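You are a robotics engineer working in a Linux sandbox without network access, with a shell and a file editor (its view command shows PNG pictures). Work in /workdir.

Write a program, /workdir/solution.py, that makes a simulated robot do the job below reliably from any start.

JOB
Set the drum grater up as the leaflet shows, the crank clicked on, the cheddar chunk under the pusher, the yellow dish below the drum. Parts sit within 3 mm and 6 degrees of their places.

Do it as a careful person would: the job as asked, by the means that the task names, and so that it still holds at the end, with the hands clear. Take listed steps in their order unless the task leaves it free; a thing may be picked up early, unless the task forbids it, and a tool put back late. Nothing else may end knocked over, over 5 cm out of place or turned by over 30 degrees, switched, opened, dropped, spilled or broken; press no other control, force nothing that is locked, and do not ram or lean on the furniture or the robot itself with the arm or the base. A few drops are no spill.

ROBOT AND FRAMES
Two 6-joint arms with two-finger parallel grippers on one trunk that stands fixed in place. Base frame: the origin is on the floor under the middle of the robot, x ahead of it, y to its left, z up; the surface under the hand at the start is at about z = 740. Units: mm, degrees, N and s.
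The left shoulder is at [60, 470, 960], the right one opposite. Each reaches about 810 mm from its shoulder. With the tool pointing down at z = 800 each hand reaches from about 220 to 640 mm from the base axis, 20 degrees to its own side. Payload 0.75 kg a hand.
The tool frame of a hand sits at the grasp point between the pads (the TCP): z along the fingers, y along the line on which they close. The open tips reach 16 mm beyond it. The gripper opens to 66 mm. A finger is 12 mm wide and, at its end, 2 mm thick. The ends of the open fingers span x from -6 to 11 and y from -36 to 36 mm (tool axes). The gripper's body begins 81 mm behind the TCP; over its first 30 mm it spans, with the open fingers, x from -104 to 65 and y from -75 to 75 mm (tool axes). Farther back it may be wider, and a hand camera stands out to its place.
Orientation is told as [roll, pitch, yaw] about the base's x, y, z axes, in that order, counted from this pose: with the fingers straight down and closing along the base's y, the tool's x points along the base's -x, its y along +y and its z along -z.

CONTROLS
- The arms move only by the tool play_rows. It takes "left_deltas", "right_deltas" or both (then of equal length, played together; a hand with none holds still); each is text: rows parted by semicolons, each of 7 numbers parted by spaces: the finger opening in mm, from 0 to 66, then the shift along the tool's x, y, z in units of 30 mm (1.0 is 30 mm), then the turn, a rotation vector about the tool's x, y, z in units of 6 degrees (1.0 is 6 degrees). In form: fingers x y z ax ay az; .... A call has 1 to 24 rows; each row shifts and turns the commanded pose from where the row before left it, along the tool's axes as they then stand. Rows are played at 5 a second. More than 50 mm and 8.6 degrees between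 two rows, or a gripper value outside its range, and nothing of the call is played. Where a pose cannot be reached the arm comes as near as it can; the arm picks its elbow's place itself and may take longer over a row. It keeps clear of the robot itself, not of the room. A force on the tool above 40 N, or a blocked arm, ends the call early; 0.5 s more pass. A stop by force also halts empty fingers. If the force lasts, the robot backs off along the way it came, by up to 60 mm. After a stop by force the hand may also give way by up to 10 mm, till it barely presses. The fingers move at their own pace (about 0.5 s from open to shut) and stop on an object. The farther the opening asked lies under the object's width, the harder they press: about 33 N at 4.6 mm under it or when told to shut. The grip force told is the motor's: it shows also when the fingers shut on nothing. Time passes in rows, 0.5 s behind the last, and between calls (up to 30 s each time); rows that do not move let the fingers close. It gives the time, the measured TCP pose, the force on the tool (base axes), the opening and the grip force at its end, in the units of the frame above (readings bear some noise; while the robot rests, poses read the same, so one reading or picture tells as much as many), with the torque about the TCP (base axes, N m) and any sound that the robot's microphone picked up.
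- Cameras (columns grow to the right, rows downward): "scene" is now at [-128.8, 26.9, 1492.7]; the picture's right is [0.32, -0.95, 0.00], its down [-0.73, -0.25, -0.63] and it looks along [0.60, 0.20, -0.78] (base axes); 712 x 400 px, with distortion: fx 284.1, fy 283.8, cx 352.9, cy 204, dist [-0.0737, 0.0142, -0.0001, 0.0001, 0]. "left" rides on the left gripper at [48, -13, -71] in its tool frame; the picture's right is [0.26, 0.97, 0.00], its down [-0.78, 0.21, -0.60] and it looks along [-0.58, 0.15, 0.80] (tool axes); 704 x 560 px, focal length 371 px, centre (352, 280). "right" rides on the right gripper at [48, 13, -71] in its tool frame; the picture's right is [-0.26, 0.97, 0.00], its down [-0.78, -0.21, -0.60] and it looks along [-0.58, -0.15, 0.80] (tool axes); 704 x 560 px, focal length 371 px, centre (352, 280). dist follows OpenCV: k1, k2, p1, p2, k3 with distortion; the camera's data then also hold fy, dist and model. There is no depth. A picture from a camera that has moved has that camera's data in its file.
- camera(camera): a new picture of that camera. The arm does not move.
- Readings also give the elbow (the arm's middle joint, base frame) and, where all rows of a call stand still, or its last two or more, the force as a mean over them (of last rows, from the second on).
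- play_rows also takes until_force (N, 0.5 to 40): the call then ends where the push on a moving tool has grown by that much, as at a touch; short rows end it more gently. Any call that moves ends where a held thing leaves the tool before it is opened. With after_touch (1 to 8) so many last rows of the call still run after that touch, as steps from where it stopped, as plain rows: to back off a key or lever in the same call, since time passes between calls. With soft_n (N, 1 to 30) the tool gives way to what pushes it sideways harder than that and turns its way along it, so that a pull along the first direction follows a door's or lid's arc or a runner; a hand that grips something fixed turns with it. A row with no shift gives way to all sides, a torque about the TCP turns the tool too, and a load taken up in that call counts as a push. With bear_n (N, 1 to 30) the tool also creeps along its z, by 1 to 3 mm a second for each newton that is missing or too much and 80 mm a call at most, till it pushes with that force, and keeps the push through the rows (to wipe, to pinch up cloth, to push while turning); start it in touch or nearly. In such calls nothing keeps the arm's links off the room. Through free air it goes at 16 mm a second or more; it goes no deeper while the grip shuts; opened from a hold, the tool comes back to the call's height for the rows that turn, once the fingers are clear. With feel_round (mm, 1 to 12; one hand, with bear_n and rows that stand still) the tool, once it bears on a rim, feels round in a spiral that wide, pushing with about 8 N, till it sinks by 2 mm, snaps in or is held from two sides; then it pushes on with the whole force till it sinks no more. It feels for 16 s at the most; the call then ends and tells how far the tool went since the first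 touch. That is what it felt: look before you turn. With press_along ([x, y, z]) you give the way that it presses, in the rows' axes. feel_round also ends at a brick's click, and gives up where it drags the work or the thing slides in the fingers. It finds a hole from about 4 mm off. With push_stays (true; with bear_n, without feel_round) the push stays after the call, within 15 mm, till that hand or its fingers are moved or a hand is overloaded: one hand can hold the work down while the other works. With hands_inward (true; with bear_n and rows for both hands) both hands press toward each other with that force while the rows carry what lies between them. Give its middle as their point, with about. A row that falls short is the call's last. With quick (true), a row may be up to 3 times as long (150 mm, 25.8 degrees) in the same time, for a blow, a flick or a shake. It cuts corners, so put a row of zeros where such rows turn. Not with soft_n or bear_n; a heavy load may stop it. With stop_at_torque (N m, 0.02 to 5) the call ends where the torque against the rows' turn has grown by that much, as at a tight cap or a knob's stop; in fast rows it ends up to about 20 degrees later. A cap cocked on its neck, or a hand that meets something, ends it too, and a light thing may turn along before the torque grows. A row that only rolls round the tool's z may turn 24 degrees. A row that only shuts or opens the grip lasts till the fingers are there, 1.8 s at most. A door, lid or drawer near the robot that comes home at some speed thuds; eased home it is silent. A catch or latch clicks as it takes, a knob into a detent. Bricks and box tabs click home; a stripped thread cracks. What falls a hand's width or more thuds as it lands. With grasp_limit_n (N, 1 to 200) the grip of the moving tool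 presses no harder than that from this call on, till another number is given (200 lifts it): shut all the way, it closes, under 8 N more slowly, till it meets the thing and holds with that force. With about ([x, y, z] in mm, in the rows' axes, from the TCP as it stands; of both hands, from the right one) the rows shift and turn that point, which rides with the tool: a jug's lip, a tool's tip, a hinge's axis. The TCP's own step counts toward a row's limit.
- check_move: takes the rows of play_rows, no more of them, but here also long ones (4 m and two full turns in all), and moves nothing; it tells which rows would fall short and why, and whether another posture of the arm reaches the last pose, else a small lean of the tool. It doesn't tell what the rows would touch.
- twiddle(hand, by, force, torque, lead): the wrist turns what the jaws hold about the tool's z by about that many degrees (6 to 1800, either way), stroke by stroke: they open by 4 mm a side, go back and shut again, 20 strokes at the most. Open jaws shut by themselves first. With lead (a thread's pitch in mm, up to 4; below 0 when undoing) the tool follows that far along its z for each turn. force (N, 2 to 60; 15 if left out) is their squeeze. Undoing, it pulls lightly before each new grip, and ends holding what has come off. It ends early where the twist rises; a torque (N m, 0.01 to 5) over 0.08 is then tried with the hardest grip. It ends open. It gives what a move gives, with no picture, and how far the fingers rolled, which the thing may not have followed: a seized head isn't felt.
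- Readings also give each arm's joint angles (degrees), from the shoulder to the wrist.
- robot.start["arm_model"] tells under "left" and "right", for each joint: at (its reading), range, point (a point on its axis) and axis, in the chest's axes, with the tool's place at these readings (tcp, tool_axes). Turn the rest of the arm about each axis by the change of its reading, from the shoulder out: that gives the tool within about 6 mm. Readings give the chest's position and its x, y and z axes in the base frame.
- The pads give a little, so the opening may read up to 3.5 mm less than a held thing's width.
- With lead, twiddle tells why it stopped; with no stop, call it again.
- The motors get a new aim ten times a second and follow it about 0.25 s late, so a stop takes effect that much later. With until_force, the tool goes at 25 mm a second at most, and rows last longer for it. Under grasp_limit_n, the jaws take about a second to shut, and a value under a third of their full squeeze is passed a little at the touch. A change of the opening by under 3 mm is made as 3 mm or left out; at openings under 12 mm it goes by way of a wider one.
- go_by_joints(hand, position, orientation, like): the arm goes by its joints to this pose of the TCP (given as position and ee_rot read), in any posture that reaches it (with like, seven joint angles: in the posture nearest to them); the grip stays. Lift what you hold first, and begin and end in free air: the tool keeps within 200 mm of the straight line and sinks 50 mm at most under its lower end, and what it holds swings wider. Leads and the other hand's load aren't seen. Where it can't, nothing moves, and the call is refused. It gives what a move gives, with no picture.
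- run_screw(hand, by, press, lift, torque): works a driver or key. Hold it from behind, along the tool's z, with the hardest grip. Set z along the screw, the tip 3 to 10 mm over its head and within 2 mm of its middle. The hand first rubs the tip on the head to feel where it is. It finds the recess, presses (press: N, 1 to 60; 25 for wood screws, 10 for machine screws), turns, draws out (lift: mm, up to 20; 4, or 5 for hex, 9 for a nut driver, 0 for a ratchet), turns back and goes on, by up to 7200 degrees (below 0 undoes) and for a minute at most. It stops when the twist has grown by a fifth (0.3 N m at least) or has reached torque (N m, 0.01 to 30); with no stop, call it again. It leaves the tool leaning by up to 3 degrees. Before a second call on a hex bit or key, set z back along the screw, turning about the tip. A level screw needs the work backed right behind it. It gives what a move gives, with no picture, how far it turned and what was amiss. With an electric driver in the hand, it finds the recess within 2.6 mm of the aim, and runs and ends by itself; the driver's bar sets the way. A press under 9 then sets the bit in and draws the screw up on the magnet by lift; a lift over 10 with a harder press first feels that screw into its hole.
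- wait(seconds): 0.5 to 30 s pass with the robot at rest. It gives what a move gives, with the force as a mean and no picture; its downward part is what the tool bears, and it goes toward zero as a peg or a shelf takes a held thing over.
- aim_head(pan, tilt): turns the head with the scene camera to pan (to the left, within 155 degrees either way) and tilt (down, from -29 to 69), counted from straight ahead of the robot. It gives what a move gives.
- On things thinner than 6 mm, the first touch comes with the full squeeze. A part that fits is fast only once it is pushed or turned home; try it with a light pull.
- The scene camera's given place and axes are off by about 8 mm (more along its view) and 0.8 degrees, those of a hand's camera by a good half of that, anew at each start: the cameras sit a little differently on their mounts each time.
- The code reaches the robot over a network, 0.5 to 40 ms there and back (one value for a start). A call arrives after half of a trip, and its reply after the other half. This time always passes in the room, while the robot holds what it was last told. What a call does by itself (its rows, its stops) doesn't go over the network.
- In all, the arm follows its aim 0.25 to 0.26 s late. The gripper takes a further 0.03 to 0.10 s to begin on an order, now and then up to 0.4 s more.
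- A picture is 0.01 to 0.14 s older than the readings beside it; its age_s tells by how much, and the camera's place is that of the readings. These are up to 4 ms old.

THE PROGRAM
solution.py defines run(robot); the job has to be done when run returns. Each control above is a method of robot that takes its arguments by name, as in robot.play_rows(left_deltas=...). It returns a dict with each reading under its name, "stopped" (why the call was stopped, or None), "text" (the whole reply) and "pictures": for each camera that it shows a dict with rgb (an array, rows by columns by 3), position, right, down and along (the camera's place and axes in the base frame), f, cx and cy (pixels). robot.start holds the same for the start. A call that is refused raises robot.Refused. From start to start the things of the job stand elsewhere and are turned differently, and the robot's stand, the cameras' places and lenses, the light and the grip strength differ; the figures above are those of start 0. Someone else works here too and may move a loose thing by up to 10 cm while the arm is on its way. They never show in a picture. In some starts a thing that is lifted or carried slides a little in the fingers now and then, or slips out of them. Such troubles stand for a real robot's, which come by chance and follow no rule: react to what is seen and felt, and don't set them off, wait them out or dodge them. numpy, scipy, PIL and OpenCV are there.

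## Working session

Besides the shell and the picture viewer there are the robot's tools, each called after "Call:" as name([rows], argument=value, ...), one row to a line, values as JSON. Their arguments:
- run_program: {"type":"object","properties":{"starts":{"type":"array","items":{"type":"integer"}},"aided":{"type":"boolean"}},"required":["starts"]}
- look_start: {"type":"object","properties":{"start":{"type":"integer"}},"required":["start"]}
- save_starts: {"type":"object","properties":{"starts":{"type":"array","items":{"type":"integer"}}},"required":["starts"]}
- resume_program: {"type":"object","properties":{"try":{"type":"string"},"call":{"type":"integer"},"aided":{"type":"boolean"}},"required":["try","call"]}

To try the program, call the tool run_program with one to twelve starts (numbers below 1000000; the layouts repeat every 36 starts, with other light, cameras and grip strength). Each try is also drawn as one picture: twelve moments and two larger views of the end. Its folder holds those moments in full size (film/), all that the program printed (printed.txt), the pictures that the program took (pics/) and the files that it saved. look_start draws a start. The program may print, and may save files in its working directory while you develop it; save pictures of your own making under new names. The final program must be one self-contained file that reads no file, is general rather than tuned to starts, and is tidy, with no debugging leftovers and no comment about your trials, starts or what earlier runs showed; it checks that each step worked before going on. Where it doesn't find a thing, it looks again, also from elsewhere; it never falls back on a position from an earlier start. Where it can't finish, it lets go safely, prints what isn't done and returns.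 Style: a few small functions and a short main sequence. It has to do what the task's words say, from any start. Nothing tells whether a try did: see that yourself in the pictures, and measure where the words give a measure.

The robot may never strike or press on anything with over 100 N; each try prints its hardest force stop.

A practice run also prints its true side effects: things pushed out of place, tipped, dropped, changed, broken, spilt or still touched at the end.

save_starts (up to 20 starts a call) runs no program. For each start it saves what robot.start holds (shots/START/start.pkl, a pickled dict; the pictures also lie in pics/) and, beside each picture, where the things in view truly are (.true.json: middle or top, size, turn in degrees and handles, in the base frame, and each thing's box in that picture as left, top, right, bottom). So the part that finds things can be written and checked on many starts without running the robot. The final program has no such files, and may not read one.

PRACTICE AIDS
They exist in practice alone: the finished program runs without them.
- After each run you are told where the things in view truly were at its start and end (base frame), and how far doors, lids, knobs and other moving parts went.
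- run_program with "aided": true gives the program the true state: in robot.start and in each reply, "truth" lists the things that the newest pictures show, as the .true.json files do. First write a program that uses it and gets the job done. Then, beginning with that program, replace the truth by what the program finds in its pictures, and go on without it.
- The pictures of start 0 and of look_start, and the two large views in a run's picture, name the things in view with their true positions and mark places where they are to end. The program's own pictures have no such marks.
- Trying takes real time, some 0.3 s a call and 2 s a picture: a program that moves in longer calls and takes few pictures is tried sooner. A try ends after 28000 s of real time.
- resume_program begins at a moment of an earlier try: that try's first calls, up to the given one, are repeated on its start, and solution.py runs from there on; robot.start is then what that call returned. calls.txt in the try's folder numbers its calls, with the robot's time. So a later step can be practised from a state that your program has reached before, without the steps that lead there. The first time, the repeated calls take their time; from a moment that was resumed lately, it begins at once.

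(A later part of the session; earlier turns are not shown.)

```bash
cd /workdir && cat src/f_world.py src/g_finding.py
```

```text
# ---------------------------------------------------------------------------------------------------------------- world

WOBBLE = np.array([0.35, 0.35, 0.35, 0.12, 0.12, 0.12])
MODEL_ERROR = np.diag(np.square([0.12, 0.12, 0.12, 0.2, 0.2, 0.2]))
PADS = shift(3, 0, 8)
UP = np.array([0, 0, 40.0])
ON_TABLE = np.array([1e3, 1e3, 0.2, 0.2, 0.2, 1e3])


class World(Belief):
    """The belief about the arms, the cameras and the parts, and how pictures correct it.

    Fixtures are points on all other things; till these have been seen, a lid over the table stands in for them.
    """

    def __init__(self):
        super().__init__()
        self.joints, self.gaps, self.parts, self.margins = {}, {}, [], None
        self.fixtures = np.r_[grid(np.arange(220, 680, 15), np.arange(-500, 700, 15), TABLE + 125),
                              grid(680, np.arange(-500, 700, 15), TABLE + np.arange(0, 280, 15))]
        self.put("scene camera", "room", np.eye(4), [5, 5, 9, 0.6, 0.6, 0.6])
        for side in SIDES:
            self.put(f"{side} 0", "room", SHOULDERS[side], [4, 4, 4, 0.4, 0.4, 0.4])
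            for joint, sigma in enumerate((0.5, 0.6, 0.7, 2.7, 2.7, 2.7)):
                self.put(f"{side} {joint + 1}", f"{side} {joint}", np.eye(4), sigma * JOINT_AXES[joint])
            self.put(side, f"{side} 6", FLANGE, WOBBLE)
            self.put(f"{side} camera", side, MOUNTS[side], [3, 3, 5.5, 0.3, 0.3, 0.3])

    def set_arms(self, joints, gaps):
        for side, q in joints.items():
            travel = norm(q - self.joints.get(side, q))
            self.fade(side, np.exp(-travel / 12), WOBBLE)
            for joint, step in enumerate(joint_steps(q)):
                self.frames[f"{side} {joint + 1}"].rest = step
        self.joints, self.gaps = {**self.joints, **joints}, {**self.gaps, **gaps}

    def replay(self, pictures):
        """Goes through earlier pictures with the arms set as they then were."""
        now = self.joints, self.gaps
        for picture in pictures:
            self.set_arms(picture.joints, picture.gaps)
            yield picture
        self.set_arms(*now)

    def offsets(self, side):
        """True joint angles less their readings."""
        return (log6(np.array([self.frames[f"{side} {joint + 1}"].error for joint in range(6)])) * JOINT_AXES).sum(1)

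    def joints_for(self, side, tool):
        """What the joints read when the tool truly is at this pose."""
        return inverse(inv(self.pose(f"{side} 0")) @ tool @ inv(self.frames[side].error)) - self.offsets(side)

    def tool_at(self, side, q):
        return self.pose(f"{side} 0") @ forward(q + self.offsets(side)) @ self.frames[side].error

    def balls(self, side, q=None, gap=None):
        q, gap = self.joints[side] if q is None else q, self.gaps[side] if gap is None else gap
        return placed(self.pose(f"{side} 0"), arm_balls(q + self.offsets(side), gap))

    def held_by(self, side):
        return next((name for name in self.parts if self.frames[name].parent == side), None)

    def add_part(self, name, pose, sigma):
        self.put(name, "room", pose, sigma)
        self.parts = [part for part in SHAPES if part in self.parts or part == name]

    def forget(self, name):
        """Drops a part, and those that sat on it, from what is known."""
        self.parts = [part for part in self.parts if part not in self.borne_by(name)]

    def adopt(self, trial):
        vars(self).update(vars(trial))

    def borne_by(self, name):
        """A part and all that sit on it."""
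        return [name] + [part for child in self.parts if self.frames[child].parent == name for part in self.borne_by(child)]

    @property
    def loose(self):
        return [name for name in SEATS if name in self.parts and self.frames[name].parent == "room"]

    @property
    def undone(self):
        return [name for name in SEATS if not self.sits(name)]

    def nearest_seat(self, name):
        """A part's seat, in the one of its like turns that the part is nearest to; the drum may have any turn."""
        seat, now = SEATS[name], self.pose(name, SEATS[name].host)
        poses = seat.pose @ turn(z=np.arange(0, 360, 0.5)) if name == "drum" else seat_poses(name, seat)
        return replace(seat, pose=poses[apart(now, poses)[1].argmin()])

    def sits(self, name):
        seat = SEATS[name]
        if name not in self.parts or self.frames[name].parent != seat.host:
            return False
        return abs((self.pose(name, seat.host) - seat.pose)[:3, 3] @ seat.out) < 2.5

    def way_out(self, name):
        """The shift that frees a part from the table or from its seat."""
        seat = SEATS[name]
        return UP if name in self.loose else self.pose(seat.host)[:3, :3] @ seat.out * (seat.depth + 15)

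    def points(self, name, count):
        return placed(self.pose(name), SHAPES[name].surface[0][:count])

    def sight(self, side, points):
        return unit(points.mean(0) - self.pose(f"{side} camera")[:3, 3])

    def tool_for(self, side, pose):
        """Where a tool is when the part that it holds is at this pose."""
        return pose @ self.pose(side, self.held_by(side))

    def take(self, name, side, grasp):
        """The shut fingers have centred the part between their pads."""
        pads = self.pose(side) @ PADS
        self.attach(name, side)
        self.loosen(name, [0.7, 3, 0.7, 2, 1.5, 2], pads)
        self.hold_to(name, side, inv(grasp.pose), [1e3, 0.4, 1e3, 1, 1e3, 1], pads)

    def seat(self, name, seat):
        self.put(name, seat.host, seat.pose, seat.play)

    def shake(self):
        """Allows for what a hand's work on the grater may have shifted."""
        self.loosen("base", [0.7, 0.7, 0, 0, 0, 0.4])
        for name in self.parts:
            if self.frames[name].parent in SHAPES:
                self.fade(name, 0.6, SEATS[name].play)

    def set_down(self, name):
        """The part has been let go on the table and has settled in its nearest rest."""
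        self.attach(name, "room")
        self.loosen(name, [2, 2, 2, 2, 2, 2], shift(*placed(self.pose(name), SHAPES[name].centre[None])[0]))
        self.stand(name)

    def stand(self, name):
        pose, shape = self.pose(name), SHAPES[name]
        ups = (rests_of(name)[:, None] @ SYMMETRIES[name])[..., 2, :3].reshape(-1, 3)
        up = pose[:3, :3] @ ups[np.argmax(ups @ pose[2, :3])]
        if name == "drum" and abs(pose[2, 2]) < 0.7:
            up = unit([0, 0, 1] - pose[2, 2] * pose[:3, 2])
        centre = shift(*placed(pose, shape.centre[None])[0])
        level = centre @ turn(*np.degrees(np.cross(up, [0, 0, 1]))) @ inv(centre) @ pose
        level[2, 3] += TABLE - placed(level, shape.corners)[:, 2].min()
        self.hold_to(name, "room", level, ON_TABLE * (4 if name == "crank" else 1), centre)

    def unhidden(self, points, camera, but=None, eye=None):
        """Which points, given in the camera's frame, nothing hides from it; eye is its pose if that is to be another."""
        room = inv(self.pose(camera) if eye is None else eye)
        faces, hidden, bulky = [], np.zeros(len(points), bool), BALL_RADII > 12
        for side in SIDES:
            own = camera.startswith(side)
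            faces.append(placed(self.pose(side, camera) if own else room @ self.pose(side), fingers(self.gaps[side], 1.5).faces))
            if not own:
                hidden |= behind_balls(points, placed(room, self.balls(side)[bulky]), BALL_RADII[bulky] + 6)
        for name in self.parts:
            shape, view = SHAPES[name], room @ self.pose(name)
            in_line = norm(np.cross(unit(points), placed(view, shape.centre[None])), axis=1) < shape.radius
            if name not in (but, "chute") and in_line.any():
                faces.append(placed(view, shape.faces))
        return ~hidden & ~behind_faces(points, np.concatenate(faces))

    def edges_in(self, picture, name, view, count):
        """Points on those edges of a part that the picture should show if the part were at the pose view."""
        points, directions = outline(SHAPES[name], view, count)
        seen = placed(view, points)
        keep = picture.covers(seen) & self.unhidden(seen, picture.camera, name)
        return points[keep], directions[keep]

    def track(self, name, picture, least=0.4):
        """Fits a part to a picture and learns from a good fit; gives the fit's quality, or None if little of it shows."""
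        view, jacobian, cov = self.relative(name, picture.camera)
        cov, twist = cov + MODEL_ERROR, np.zeros(6)
        points, directions = self.edges_in(picture, name, view, 160)
        if len(points) < 30:
            return None
        pull = pixel_jacobian(picture, view, points, picture.edge_pixels(view, points, directions)[1])
        if np.mean((pull @ cov * pull).sum(1)) > 2 ** 2:
            twist = search_twist(lambda steps, wide: picture.edge_support(view @ steps, points, directions, wide).mean(1), cov)
        points, directions = self.edges_in(picture, name, view @ se3(twist), 400)
        if len(points) < 70:
            return None
        twist, after, quality = fit_edges(picture, view, points, directions, cov, twist)
        if quality >= least:
            self.fuse(jacobian, cov, twist, after)
        return quality

    def best_turn(self, name, pictures):
        """Turns a part to the one of its look-alike poses whose edges the pictures show best; gives the lead it has."""
        turns, votes = LOOKALIKES[name], 0
        for picture in self.replay(pictures):
            views = self.pose(name, picture.camera) @ turns
            seen = [self.edges_in(picture, name, view, 600) for view in views]
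            votes += np.array([(picture.edge_support(view, *edges, False) - 0.25).sum() for view, edges in zip(views, seen)])
        frame = self.frames[name]
        frame.rest, frame.error = frame.rest @ frame.error @ turns[votes.argmax()], np.eye(4)
        return votes.max() - np.median(votes)

    def calibrate_mount(self, side, picture):
        """Learns where a hand's camera sits from the outline of the fingers."""
        view, jacobian, cov = self.relative(side, picture.camera)
        cov = cov + np.diag(np.square([0.5, 0.5, 0.5, 0.3, 0.3, 0.3]))
        points, directions = outline(fingers(self.gaps[side]), view, 700, creases=False)
        keep = (points[:, 2] > -42) & picture.covers(placed(view, points))
        points, directions = points[keep], directions[keep]
        black = cv2.erode(picture.rgb.max(2), np.ones((9, 9)))[None] < 70

        def score(steps, wide):
            support = picture.edge_support(view @ steps, points[::3], directions[::3], wide)
            return (support * picture.read(black, 0, picture.project(placed(view @ steps, points[::3])))).mean(1)

        twist, after, quality = fit_edges(picture, view, points, directions, cov, search_twist(score, cov, 8000))
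        if quality > 0.3:
            self.fuse(jacobian, cov, twist, after)
        return quality


# -------------------------------------------------------------------------------------------------------------- finding

COLOURS = {  # mean and spread of a picture's tones, counted from those of the table
    "wood": ((-0.05, -0.02, 0), (0.3, 0.14, 0.03)), "any": ((-0.5, -0.1, -0.05), (0.8, 0.6, 0.25)),
    "teal": ((-0.3, -1.05, 0.25), (0.5, 0.35, 0.13)), "yellow": ((-0.15, 0.45, 0.27), (0.4, 0.25, 0.1)),
    "orange": ((-0.25, 0.6, 0.17), (0.5, 0.35, 0.1)), "white": ((0.15, -0.45, -0.055), (0.4, 0.25, 0.03)),
    "steel": ((-0.3, -0.13, -0.04), (0.3, 0.2, 0.035)), "clear": ((-0.3, -0.33, 0), (0.3, 0.17, 0.035))}
SIGHTS = (turn(z=137.508 * np.arange(200)) @ turn(y=np.degrees(np.arccos(np.linspace(-0.995, 0.995, 200)))))
CELL = 6
TOP_X, TOP_Y = np.arange(200, 860, CELL), np.arange(-420, 620, CELL)
TOP = grid(TOP_X, TOP_Y, TABLE)
FOUND = 0.5
SEARCH_ORDER = "base", "housing", "dish", "drum", "cheddar", "pusher", "column", "crank", "chute"


@cache
def aspects(name):
    """For each line of sight to a part: points on its edges, their directions, points on its faces, their colours."""
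    shape, found = SHAPES[name], []
    surface, faces = (values[:250] for values in shape.surface)
    colours = np.array([list(COLOURS).index(colour) for colour in shape.colours[faces]])
    for view in inv(shift(*shape.centre) @ SIGHTS @ shift(z=-300 - 3 * shape.radius)):
        points, directions = outline(shape, view, 120)
        edges = np.linspace(0, len(points) - 1, 44).astype(int)
        spots = np.resize(np.flatnonzero(~behind_faces(placed(view, surface), placed(view, shape.faces))), 20)
        found.append((points[edges], directions[edges], surface[spots], colours[spots]))
    return [np.array(values) for values in zip(*found)]


def turned_rests(name):
    """A part's rests at all the turns about the vertical in which it looks different."""
    poses = []
    for rest in rests_of(name):
        period = 360 / (rest[2, :3] @ SYMMETRIES[name][:, :3, :3] @ rest[2, :3] > 0.99).sum()
        count = round(period / min(700 / SHAPES[name].radius, 15))
        poses.append(turn(z=np.arange(count) * period / count) @ rest)
    return poses


def top_cells(points):
    """Which of the places on the table's top lie under the points."""
    x, y = (np.clip(np.rint((points[..., k] - marks[0]) / CELL), 0, len(marks) - 1) for k, marks in enumerate((TOP_X, TOP_Y)))
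    return (x * len(TOP_Y) + y).astype(int)


def pooled(results):
    """Weighted mean of the values from several views, drawn toward zero where few of them count."""
    return sum(values * weights for values, weights in results) / (sum(weights for _, weights in results) + 0.5)


def spread_out(points, costs, count, spacing):
    """The cheapest points that keep some distance from each other."""
    chosen = []
    while len(chosen) < count and np.isfinite(costs).any():
        chosen.append(points[np.argmin(costs)])
        costs = np.where(norm(points - chosen[-1], axis=1) < spacing, np.inf, costs)
    return np.reshape(chosen, (-1, 3))


def table_edge(wood, inward):
    """How far each place lies inside the straight edge, facing about this way, that best parts wood from the rest."""
    depths = turn(z=inward + np.arange(-6, 6.1, 0.5))[:, :3, 0] @ TOP.T
    order = np.argsort(-depths)
    angle, rank = np.unravel_index(wood[order].cumsum(1).argmax(), order.shape)
    return depths[angle] - depths[angle, order[angle, rank]]


class View:
    """A picture of the table, with how well each pixel suits each colour and where the robot hides the table."""

    def __init__(self, world, picture):
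        self.picture, eye = picture, inv(world.pose(picture.camera))
        self.open = np.ones((1, *picture.rgb.shape[:2]), np.uint8)
        for side in SIDES:
            if picture.camera.startswith(side):
                for face in picture.project(placed(world.pose(side, picture.camera), fingers(world.gaps[side], 2.5).faces)):
                    cv2.fillConvexPoly(self.open[0], face.astype(np.int32), 0)
                continue
            for ball, radius in zip(placed(eye, world.balls(side)), BALL_RADII + 8):
                if ball[2] > 2 * radius:
                    cv2.circle(self.open[0], picture.project(ball).astype(int).tolist(), int(radius * picture.f / ball[2]), 0, -1)
        middle = placed(eye, grid(np.arange(300, 600, 10), np.arange(-170, 360, 10), TABLE))
        tones = picture.tones - np.median(picture.read(picture.tones[None], 0, picture.project(middle[self.shows(middle)])), 0)
        odds = np.array([np.exp(-0.5 * cv2.transform(np.square((tones - np.float32(mean)) / np.float32(spread)), np.ones((1, 3))))
                         / float(np.prod(spread)) for mean, spread in COLOURS.values()])
        odds[0] *= 3
        self.tints = odds / (odds[0] + odds[1] + odds * (np.arange(len(odds)) > 1)[:, None, None] + 1e-9)

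    def shows(self, points):
        return self.picture.covers(points) & (self.picture.read(self.open, 0, self.picture.project(points)) > 0)

    def blobs(self, name, points):
        """How much more the pixels at some points suit a part's colours than those round them, and whether they show."""
        tints = self.tints[[list(COLOURS).index(colour) for colour in set(SHAPES[name].colours)]].max(0)
        size = int(0.8 * SHAPES[name].radius * self.picture.f / np.median(points[:, 2]).clip(300))
        contrast = cv2.blur(tints, (size, size)) - cv2.blur(tints, (4 * size, 4 * size))
        return self.picture.read(contrast[None], 0, self.picture.project(points)), self.shows(points)

    def likeness(self, name, views, nudges):
        """How well a thing's edges and colours match at each pose with each nudge, and the share of it that shows."""
        picture, centres = self.picture, placed(views, SHAPES[name].centre[None])
        sights = np.einsum("nab,na->nb", views[:, :3, :3], centres[:, 0])
        points, directions, spots, colours = (values[(sights @ SIGHTS[:, :3, 2].T).argmax(1)] for values in aspects(name))
        steps = picture.project(centres + nudges) - picture.project(centres)

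        def matches(maps, layers, seen):
            shown = self.shows(seen)
            values = maps.take(picture.index(layers, picture.project(seen))[:, None]
                               + np.rint(steps).clip(-99, 99).astype(int) @ [[1], [picture.size[0]]], mode="clip")
            return (values @ shown[..., None])[..., 0] / (shown.sum(1, keepdims=True) + 1), shown.mean(1, keepdims=True)

        edges, share = matches(picture.edge_maps[1], edge_layers(picture.edge_pixels(views, points, directions)[1]),
                               placed(views, points))
        return edges + 0.5 * matches(self.tints, colours, placed(views, spots))[0], share


class Survey:
    """Pictures of the table from several places, and the search for things in them."""

    def __init__(self, world, pictures):
        self.world, self.leaflets = world, np.zeros((0, 4, 4))
        self.views = [View(world, picture) for picture in world.replay(pictures)]

    def eyes(self, count=None):
        """The first views, each with the room's pose in its camera."""
        pictures = self.world.replay([view.picture for view in self.views[:count]])
        return [(view, inv(self.world.pose(picture.camera))) for picture, view in zip(pictures, self.views)]

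    def vacant(self, points, margin=5):
        """Which points lie neither under a leaflet nor behind it."""
        across, behind, _ = placed(inv(self.leaflets), points).T
        return ((np.abs(across) > 210 + margin) | (behind < -margin)).all(-1)

    def track(self, world, name, count=None):
        """Fits a part to the first views and gives the mean quality, which is drawn down if few of them show it."""
        fits = [world.track(name, picture) for picture in world.replay([view.picture for view in self.views[:count]])]
        fits = [fit for fit in fits if fit is not None]
        return (sum(fits) + 0.15) / (len(fits) + 0.5)

    def guesses(self, name, eyes):
        """Poses on the table that are worth a trial: clear of known things, and where the colours stand out."""
        if name == "leaflet":
            feet = grid(np.arange(580, 820, 35), np.arange(-250, 900, 35), TABLE)
            return [shift(*feet[self.vacant(feet, 150)].T) @ turn(z=angle) for angle in np.arange(-130, -50, 2.5)]
        taken, batches = Obstacles(self.world, self.world.borne_by(name)), []
        for rests in turned_rests(name):
            centres = TOP + [0, 0, placed(rests[0], SHAPES[name].centre[None])[0, 2]]
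            hints = pooled([view.blobs(name, placed(eye, centres)) for view, eye in eyes])
            hints *= self.vacant(TOP) & (taken.rough[taken.cells(centres)] > 12)
            batches += [shift(*spot) @ rests for spot in spread_out(TOP, -hints, 20, 22)]
        return batches

    def candidates(self, name, count):
        """A few unlike poses in which a thing matches the first views best."""
        eyes, shape, nudges = self.eyes(count), SHAPES[name], grid(*[np.arange(-15, 16, 5)] * 2, 0)
        poses, scores, best = [], [], []
        for batch in self.guesses(name, eyes):
            merit = pooled([view.likeness(name, eye @ batch, nudges @ eye[:3, :3].T) for view, eye in eyes])
            poses.append(shift(*nudges[merit.argmax(1)].T) @ batch)
            scores.append(merit.max(1))
        poses, scores, probes = np.concatenate(poses), np.concatenate(scores), shape.centre + 0.5 * shape.radius * np.eye(3)
        least = 0.8 * scores.max()
        while len(best) < 5 and scores.max() > least:
            best.append(poses[scores.argmax()])
            for twin in placed(best[-1] @ SYMMETRIES[name], probes):
                scores[norm(placed(poses, probes) - twin, axis=2).max(1) < 8 + 0.2 * shape.radius] = 0
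        return best

    def locate(self, name, searched=None, checked=None):
        """A copy of the world with a thing added where it fits best, or None; so many views are searched and checked."""
        best, least, spread = None, FOUND, 15 if searched else 4
        for pose in self.candidates(name, searched):
            trial = deepcopy(self.world)
            trial.add_part(name, pose, [1] * 6)
            trial.loosen(name, [spread, spread, 1, 1, 1, 5], shift(*placed(pose, SHAPES[name].centre[None])[0]))
            trial.stand(name)
            quality = self.track(trial, name, checked)
            if quality > least:
                best, least = trial, quality
        return best

    def find_leaflets(self):
        self.leaflets = self.leaflets[:0]
        while len(self.leaflets) < 2 and (found := self.locate("leaflet", 1, 1)):
            self.leaflets = np.r_[self.leaflets, [found.pose("leaflet")]]

    def map_table(self):
        """Notes how far each place is from the table's edge, and what stands on the table besides the parts."""
        world, heights = self.world, np.array([0, 7, 15, 23, 31])
        cells = TOP + np.outer(heights, [0, 0, 1])[:, None]
        things = [(name, world.pose(name)) for name in world.parts] + [("leaflet", pose) for pose in self.leaflets]
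        shown = bare = 0
        for view, eye in self.eyes():
            picture, seen, clear = view.picture, placed(eye, cells), view.open.copy()
            for name, pose in things:
                hull = cv2.convexHull(picture.project(placed(eye @ pose, SHAPES[name].corners)).astype(np.int32))
                cv2.fillConvexPoly(clear[0], hull, 0)
                cv2.polylines(clear[0], [hull], True, 0, 9)
            counts = picture.covers(seen) & (picture.read(clear, 0, picture.project(seen)) > 0)
            shown, bare = shown + counts, bare + (counts & (picture.read(view.tints, 0, picture.project(seen)) > 0.4))
        wood, (x, y, _) = bare[0] - 0.75 * shown[0], TOP.T
        world.margins = np.minimum(table_edge(wood * ((x < 360) & (np.abs(y - 80) < 230)), 0),
                                   table_edge(wood * ((y < -100) & (np.abs(x - 470) < 180)), 90))
        clutter = cells[1:][(shown[1:] >= 3) & (bare[1:] == 0) & (world.margins > 20)]
        world.fixtures = np.concatenate([clutter, *placed(self.leaflets, SHAPES["leaflet"].surface[0][::2])])

    def confirm(self, name):
        """Sees whether a part still is where it was, and learns from it if so."""
        trial = deepcopy(self.world)
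        if trial.frames[name].parent == "room":
            trial.set_down(name)
        if (there := self.track(trial, name) > FOUND):
            self.world.adopt(trial)
        return there

    def find_parts(self):
        """Confirms the known parts and searches for the others; gives those that are nowhere to be seen."""
        world = self.world
        self.find_leaflets()
        for name in SEARCH_ORDER:
            if name in world.parts and self.confirm(name):
                continue
            found = self.locate(name, None if world.parts else 1)
            if found:
                world.adopt(found)
            elif name == "base":
                return [name]
            elif name in world.loose:
                world.forget(name)
        self.find_leaflets()
        self.map_table()
        return [name for name in SEARCH_ORDER if name not in world.parts]
```

```bash
cd /workdir && cat src/h_plan.py src/i_rig.py src/j_survey.py
```

```text
# ------------------------------------------------------------------------------------------------------------- planning

STANDOFF = 55
DECK_EDGE = np.array([182, 838])
BALL_ROOM = 1.2 * BALL_RADII + 1.5
STRAIN_ZONE = np.array([20, 20, 45, 90, 35, 30])


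def other(side):
    return "right" if side == "left" else "left"


class Obstacles:
    """What an arm has to keep clear of: the things on the table, ghosts of parts where they will be, and the other arm.

    That arm counts where it is and at the tool poses in sweep.
    """
    CORNER, CELL, CELLS = np.array([160, -480, TABLE]), 8, np.array([84, 140, 48])

    def __init__(self, world, without=(), arm=None, sweep=(), ghosts=()):
        things = [*((name, world.pose(name)) for name in world.parts if name not in without), *ghosts]
        clouds = [placed(pose, SHAPES[name].surface[0]) for name, pose in things]
        self.tree = cKDTree(np.concatenate(clouds + [world.fixtures]), balanced_tree=False)
        empty = np.ones(self.CELLS, bool)
        empty[self.cells(self.tree.data)] = False
        self.rough = self.CELL * distance_transform_edt(empty)
        self.arm = [] if arm is None else world.balls(arm, world.joints_for(arm, np.array([world.pose(arm), *sweep])))

    def cells(self, points):
        return tuple(np.moveaxis(np.clip(np.rint((points - self.CORNER) / self.CELL), 0, self.CELLS - 1).astype(int), -1, 0))

    def clearance(self, centres, radii):
        """Least free distance of each set of balls."""
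        deck = norm(np.maximum(centres[..., ::2] - DECK_EDGE, 0), axis=-1)
        free = np.minimum(deck, centres[..., 2] - TABLE + 0.14 * radii)
        for balls in self.arm:
            free = np.minimum(free, (cdist(centres.reshape(-1, 3), balls) - BALL_ROOM - 10).min(1).reshape(free.shape))
        things = self.rough[self.cells(centres)]
        near = (things < np.minimum(radii + 16, 36)) & (np.minimum(free, things) - radii > -12).all(-1, keepdims=True)
        things[near] = self.tree.query(centres[near], eps=0.05)[0]
        return (np.minimum(free, things) - radii).min(-1)


def strain(q):
    """Cost of a posture, which grows toward the joint limits."""
    room = np.minimum(q - JOINT_LIMITS[0], JOINT_LIMITS[1] - q)
    return np.where(room.min(-1) < 6, np.inf, 3 * (np.maximum(1 - room / STRAIN_ZONE, 0) ** 2).sum(-1))


def spaced(corners, pace=1.0):
    """Postures along straight joint moves from corner to corner, a row apart, slower at both ends."""
    dense = np.concatenate([np.linspace(a, b, 12)[:-1] for a, b in zip(corners, corners[1:])] + [corners[-1:]])
    tools = forward(dense)
    travel, swing = apart(tools[:-1], tools[1:])
    rows = np.r_[0, np.cumsum(np.max([travel / 30, swing / 6, np.abs(np.diff(dense, axis=0)).max(1) / 7], 0) / pace + 1e-6)]
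    speeds = np.ones(int(rows[-1]) + 2)
    speeds[[0, -1]] = 0.5
    marks = speeds.cumsum() / speeds.sum() * rows[-1]
    return np.column_stack([np.interp(marks, rows, joint) for joint in dense.T])


def route(world, side, goal, gap):
    """Corners of a free way through joint space for an arm and what it holds."""
    start, load = world.joints[side], world.held_by(side)
    obstacles = Obstacles(world, [load], other(side))
    cargo = np.zeros((0, 3)) if load is None else placed(world.pose(load, side), SHAPES[load].surface[0][:80])
    radii = np.r_[BALL_ROOM, np.full(len(cargo), 5)]

    def free(q):
        return obstacles.clearance(np.concatenate([world.balls(side, q, gap), placed(world.tool_at(side, q), cargo)], -2), radii)

    def cost(corners):
        path = spaced(corners, 0.6)
        room, low = free(path), np.clip(TABLE + 150 - world.tool_at(side, path)[:, 2, 3], 0, 40) * (load is None)
        return np.inf if room.min() < least else len(room) + (np.maximum(25 - room, 0) ** 2 + low).sum() / 30

    def raised(q, height):
        return np.clip(world.joints_for(side, shift(z=height) @ world.tool_at(side, q)), *(JOINT_LIMITS + [[5], [-5]]))

    least = min(0, free(np.array([start, goal])).min() - 1)
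    ways = [[start, goal]] + [[start, raised((start + goal) / 2, height), goal] for height in (50, 120)]
    ways += [[start, raised(start, up), raised(goal, down), goal] for up in (1, 60, 140) for down in (1, 60, 140)]
    for scatter in (10, 20, 35):
        costs = [cost(np.array(way)) for way in ways]
        if min(costs) < np.inf:
            return np.array(ways[np.argmin(costs)])
        ways = [[start, *(raised(q + RANDOM.normal(0, scatter, 6) * [1, 1, 1, 2, 1, 2], 60) for q in (start, goal)), goal]
                for _ in range(60)]
    raise Stuck(f"no free way for the {side} arm")


def viewpoint(world, side, points, distance, unlike=(), sweep=()):
    """A posture from which a hand's camera sees most of the points, across the lines of sight given in unlike."""
    count, target, camera = 6000, points.mean(0), f"{side} camera"
    bearing, roll = RANDOM.uniform(0, 360, (2, count))
    slant, reach = RANDOM.uniform(100, 170, count), distance * 2.4 ** RANDOM.uniform(0, 1, count)
    eyes = shift(*target) @ turn(z=bearing) @ turn(y=slant) @ shift(z=-reach) @ turn(z=roll) @ turn(x=-19)
    q = world.joints_for(side, eyes @ world.pose(side, camera))
    costs = strain(q) / 3 + 2 * reach / distance + norm(q - world.joints[side], axis=1) / 150
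    costs += sum(2.5 * (unit(target - eyes[:, :3, 3]) @ sight) ** 2 for sight in unlike)
    order = np.argsort(costs)[:min(1200, np.isfinite(costs).sum())]
    order = order[Obstacles(world, (), other(side), sweep).clearance(world.balls(side, q[order]), BALL_ROOM) > 12][:40]
    if not len(order):
        raise Trouble(f"no viewpoint for the {side} camera")
    shown = [world.unhidden(placed(inv(eyes[k]), points), camera, eye=eyes[k]).mean() for k in order]
    return q[order[np.argmin(costs[order] - 3 * np.array(shown) / (max(shown) + 1e-6))]]


@dataclass
class Grasp:
    """Tool poses in a part's frame, each with the width between the pads, a cost and whether it will do for seating."""
    pose: np.ndarray
    width: np.ndarray
    cost: np.ndarray
    seats: np.ndarray

    def __getitem__(self, index):
        return Grasp(*(values[index] for values in vars(self).values()))

    @property
    def opening(self):
        return np.minimum(self.width + 16, OPEN)


def joined(grasps):
    return Grasp(*map(np.concatenate, zip(*(vars(some).values() for some in grasps))))


def approaches(pinches):
    """All ways to come at the pinches."""
    angles, flips = (values.ravel() for values in np.meshgrid(np.arange(0, 360, 15), [0, 180]))
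    return joined(Grasp(pinch.frame @ turn(y=angles) @ turn(z=flips) @ shift(-3, 0, pinch.tip - 16),
                        *(np.full(len(angles), value) for value in (pinch.width, pinch.cost, pinch.seats))) for pinch in pinches)


@cache
def grasps_of(name):
    """The grasps of a part that leave the open fingers clear of it."""
    grasps = approaches(PINCHES[name])
    tree = cKDTree(SHAPES[name].surface[0])
    balls = placed(grasps.pose @ shift(z=-np.arange(0, 50, 6))[:, None], hand_balls(grasps.opening))
    return grasps[(tree.query(balls)[0] - 1.1 * BALL_RADII[:balls.shape[-2]]).min((0, 2)) > 1.5]


def grasp_costs(world, obstacles, grasps, poses, lift=UP):
    """Cost for each hand, pose of a part and grasp, where the hand can come at the part and carry it off by lift."""
    tools = poses[:, None] @ grasps.pose
    costs = np.full((len(SIDES), *tools.shape[:2]), np.inf)
    level = np.nonzero(tools[..., 2, 2] < 0.1)
    tools = tools[level]
    stations = np.array([tools, tools @ shift(z=-STANDOFF), shift(*lift) @ tools, tools @ shift(z=-15)])
    for side, side_costs in zip(SIDES, costs):
        q = world.joints_for(side, stations)
        effort = strain(q).max(0) + np.where(np.abs(q - q[0]).max((0, 2)) > 40, np.inf, 0)
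        fine = np.isfinite(effort)
        where, room = tuple(index[fine] for index in level), np.full(fine.sum(), 50.0)
        for posture in q[:, fine]:
            free = room > 0
            balls = world.balls(side, posture[free], grasps.opening[where[1][free]])[:, :-5]
            room[free] = np.minimum(room[free], obstacles.clearance(balls, BALL_ROOM[:-5]))
        side_costs[where] = np.where(room > 0, effort[fine] + np.maximum(1 - room / 12, 0) ** 2, np.inf)
    return costs + grasps.cost / 2


def first_grasps(world, name, obstacles, held):
    """A part's grasps and their costs for each hand where it is; if it is held, by that grasp alone."""
    grasps = grasps_of(name)
    if held is None:
        return grasps, grasp_costs(world, obstacles, grasps, world.pose(name)[None], world.way_out(name))[:, 0]
    side = world.frames[name].parent
    grasps = joined([replace(held, pose=world.pose(side, name))[None], grasps])
    costs = np.full((len(SIDES), len(grasps.cost)), np.inf)
    costs[list(SIDES).index(side), 0] = 0
    return grasps, costs


def stopovers(world, name, obstacles, count=8):
    """Poses on the table, spread out but near the middle, where a part can be put down, and a cost for each."""
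    reach = SHAPES[name].radius
    room = obstacles.rough[obstacles.cells(TOP[:, None] + np.outer([15, 50], [0, 0, 1]))].min(1)
    costs = norm(TOP[:, :2] - [370, 0], axis=1) / 150 + (75 - np.minimum(room, 75)) / 15
    spots = spread_out(TOP, np.where((room < reach + 12) | (world.margins < reach + 8), np.inf, costs), count, 60)
    rests = (rests_of(name)[:, None] @ SYMMETRIES[name]).reshape(-1, 4, 4)
    rests = rests[np.sort(np.unique(rests[:, 2, :3].round(1) + 0, axis=0, return_index=True)[1])]
    same = rests[:, 2, :3] @ world.pose(name)[2, :3] > 0.7
    poses = shift(*spots.T)[:, None, None] @ turn(z=np.arange(0, 360, 30))[:, None] @ rests
    costs = np.where(same | (rests[:, 2, 2] > 0.99), 0, 3) + 0.1 * np.arange(len(spots))[:, None, None]
    return poses.reshape(-1, 4, 4), np.broadcast_to(costs, poses.shape[:3]).ravel()


@dataclass
class Move:
    """One hand takes a part by a grasp and brings it to one of some poses."""
    side: str
    grasp: Grasp
    pose: np.ndarray
    index: int


def cheapest(costs, grasps, poses, name):
    """The move with the least of the costs, which are given for each hand, pose and grasp."""
    if np.isinf(costs.min(initial=np.inf)):
        raise Stuck(f"no way to take the {name} and bring it there")
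    side, index, grasp = np.unravel_index(costs.argmin(), costs.shape)
    return Move(list(SIDES)[side], grasps[grasp], poses[index], index)


def plan_transfer(world, name, goals, entry, goal_costs, held=None):
    """The first move of the cheapest series that brings a part to one of the goals, which come first among the poses."""
    around = Obstacles(world, [name])
    grasps, pick = first_grasps(world, name, around, held)
    direct = np.full((len(SIDES), len(goals), len(grasps.cost)), np.inf)
    direct[..., grasps.seats] = grasp_costs(world, around, grasps[grasps.seats], goals, entry) + goal_costs[..., None]
    if (pick + direct.min(1)).min() < direct.min() + 5:
        return cheapest(pick[:, None] + direct, grasps, goals, name)
    luck = RANDOM.uniform(0, 3, len(grasps.cost))
    some = np.unique([np.argsort(cost + luck)[:70] for cost in (pick.min(0), direct.min((0, 1)), grasps.cost)])
    stops, stop_costs = stopovers(world, name, around)
    at_stops, ends = grasp_costs(world, around, grasps[some], stops), direct[..., some]
    for _ in range(3):
        onward = (at_stops + ends.min(1)[:, None]).min((0, 2)) + stop_costs + 3
        ends = np.concatenate([direct[..., some], at_stops + onward[:, None]], 1)
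    return cheapest(pick[:, None, some] + ends, grasps[some], np.r_[goals, stops], name)


def plan_aside(world, name, ghosts, held=None):
    """The move that puts a part down where it is clear of the ghosts, and can be taken again once they are real."""
    grasps, pick = first_grasps(world, name, Obstacles(world, [name]), held)
    some = np.argsort(pick.min(0) + RANDOM.uniform(0, 1, len(grasps.cost)))[:min(60, np.isfinite(pick).any(0).sum())]
    later = Obstacles(world, [name] * (held is not None), ghosts=ghosts)
    stops, costs = stopovers(world, name, later, 12)
    return cheapest(pick[:, None, some] + grasp_costs(world, later, grasps[some], stops) + costs[:, None], grasps[some], stops, name)


def plan_guide(world, name, grasps, ways, way_costs, arm=None):
    """The best hand, but for arm, and grasp to lead a part, without lifting it, through the poses of one of the ways."""
    obstacles = Obstacles(world, world.borne_by(name) + [world.held_by(arm)], arm)
    costs = grasp_costs(world, obstacles, grasps, ways.reshape(-1, 4, 4), np.zeros(3))
    costs[[side == arm for side in SIDES]] = np.inf
    return cheapest(costs.reshape(len(SIDES), *ways.shape[:2], -1).max(2) + way_costs[:, None], grasps, ways[:, -1], name)


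# ------------------------------------------------------------------------------------------------------------------ rig

FRICTION = np.array([0.3, 0.6, 0.42, 0.05, 0.07, 0.19])
COMPLIANCE = np.array([0.45, 0.22, 0.25, 1.1, 0.46, 1.5]) / 1000
PARK = {side: np.array([-15 * sign, -5, 95, 0, 85, 0]) for side, sign in SIDES.items()}


class Arm:
    """Writes postures as rows whose commands lead each joint by its load and its friction."""

    def __init__(self, q):
        self.opening = OPEN
        self.rest_at(q)

    def rest_at(self, q, slack=False):
        self.goal, self.lead, self.aim = q, np.zeros(6), forward(q if slack else borne(q))

    def row(self, q, relax=False, force=(0, 0, 0), point=(0, 0, 0)):
        """The row that leads to a posture, in which a point of the tool is to press with some force."""
        self.lead = np.zeros(6) if relax else np.clip(self.lead + (q - self.goal) / 0.1, -1, 1)
        aim = forward(borne(q) + FRICTION * self.lead + COMPLIANCE * torques(q, force, point))
        step = log6(inv(self.aim) @ aim) / [30, 30, 30, 6, 6, 6]
        self.goal, self.aim = q, aim
        return " ".join(f"{value:.5f}" for value in (self.opening, *step))


class Rig:
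    """The robot's controls, kept in step with the world."""

    def __init__(self, robot):
        self.robot, self.world, self.grasps, self.clicked = robot, World(), {}, False
        self.read(robot.start)
        self.arms = {side: Arm(self.world.joints[side]) for side in SIDES}

    def read(self, reply):
        joints = {}
        for side in SIDES:
            roll, pitch, yaw = reply[f"{side}_ee_rot"]
            tool = shift(*reply[f"{side}_position"]) @ turn(z=yaw) @ turn(y=pitch) @ turn(x=roll) @ turn(y=180)
            joints[side] = inverse(inv(SHOULDERS[side]) @ tool)
        self.world.set_arms(joints, {side: reply[f"{side}_finger_gap"] for side in SIDES})
        self.reply = reply
        self.clicked |= "click" in reply["text"]

    def held(self, name):
        """The grasp by which a part is held, or None."""
        return self.grasps.get(self.world.frames[name].parent)

    def picture(self, camera, shot=None):
        shot = shot or self.robot.camera(camera=camera)["pictures"][camera]
        if camera == "scene":
            self.world.frames["scene camera"].rest = axes(shot["right"], shot["down"], shot["along"], shot["position"])
        self.newest = Picture(f"{camera} camera", shot, self.world.joints, self.world.gaps)
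        return self.newest

    def play(self, rows, **options):
        """Plays rows for one or both arms."""
        for first in range(0, len(next(iter(rows.values()))), 24):
            texts = {f"{side}_deltas": ";".join(lines[first:first + 24]) for side, lines in rows.items()}
            self.read(self.robot.play_rows(**texts, **options))
            if self.reply["stopped"] or "out of reach" in self.reply["text"]:
                for side in rows:
                    self.arms[side].rest_at(self.world.joints[side], slack=bool(self.reply["stopped"]))
                raise Trouble(self.reply["stopped"] or "a pose is out of reach")

    def follow(self, side, path, free=True):
        """Goes along the postures and stops; in free air, what the arm then falls short is made up by the next move."""
        arm = self.arms[side]
        self.play({side: [arm.row(q) for q in (*path, path[-1], path[-1])] + [arm.row(path[-1], relax=True)]})
        if free:
            arm.rest_at(self.world.joints[side])

    def travel(self, side, goal):
        gap = self.world.gaps[side] if self.world.held_by(side) else max(self.world.gaps[side], self.arms[side].opening)
        self.follow(side, spaced(route(self.world, side, goal, gap)))

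    def line(self, side, tool, step):
        """Postures on the straight way from where an arm is told to be to a tool pose."""
        start = self.world.tool_at(side, self.arms[side].goal)
        distance, angle = apart(start, tool)
        count = int(max(distance, 3 * angle) / step) + 1
        path = self.world.joints_for(side, between(start, tool, np.arange(1, count + 1) / count))
        if joint_room(path).min() < min(-3, joint_room(self.arms[side].goal) - 1):
            raise Trouble(f"the {side} arm cannot reach")
        return path

    def slide(self, side, tool, step=10, free=True):
        self.follow(side, self.line(side, tool, step), free)

    def settle(self, side, tool, within=0.7, tries=5):
        """Slides to a tool pose and corrects till the readings are that near."""
        for _ in range(tries):
            distance, angle = apart(self.world.pose(side), tool)
            if max(distance, angle) < within:
                return
            self.slide(side, tool)

    def grip(self, side, opening, **options):
        arm = self.arms[side]
        arm.opening = opening
        self.play({side: [arm.row(arm.goal) for _ in range(2)]}, **options)


# --------------------------------------------------------------------------------------------------------------- survey

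OVERVIEWS = {"left": [[-46, -22, 129, 13, 65, 29], [-42, 25, 75, 2, 36, 124], [7, -4, 111, -34, 47, -148]],
             "right": [[32, 0, 94, 0, 88, -54], [53, 34, 56, -15, 51, -140], [2, 0, 120, 69, 48, 95]]}


def park(rig, *sides):
    for side in sorted(sides, key=lambda side: -rig.world.pose(side)[1, 3] * SIDES[side]):
        if np.abs(rig.world.joints[side] - PARK[side]).max() > 5:
            rig.travel(side, PARK[side])


def clear_posture(world, side, q, scatter):
    """A posture well clear of everything, as near to q as may be after scattering it by so many degrees."""
    spreads = np.linspace(scatter, scatter + 10, 200)[:, None] * [1, 0.7, 0.7, 2, 1.3, 4]
    options = q + spreads * RANDOM.standard_normal(spreads.shape)
    room = Obstacles(world, (), other(side)).clearance(world.balls(side, options, OPEN), BALL_ROOM)
    return options[np.argmax(np.minimum(room, 20) * (joint_room(options) > 8))]


def overview(rig, scatter):
    """Pictures of the whole table from the head and from above with both hands."""
    park(rig, *SIDES)
    rig.read(rig.robot.aim_head(pan=4 + RANDOM.uniform(-scatter, scatter), tilt=50))
    pictures = [rig.picture("scene")]
    for side, postures in OVERVIEWS.items():
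        rig.arms[side].opening = OPEN
        for q in postures:
            rig.travel(side, clear_posture(rig.world, side, q, scatter))
            pictures.append(rig.picture(side))
        park(rig, side)
    return pictures


def survey(rig):
    """Finds all parts, looking again from other places for those that it misses."""
    for scatter in (0, 6, 9):
        missing = Survey(rig.world, overview(rig, scatter)).find_parts()
        if not missing:
            return
    raise Trouble(f"cannot find the {' and the '.join(missing)}")
```

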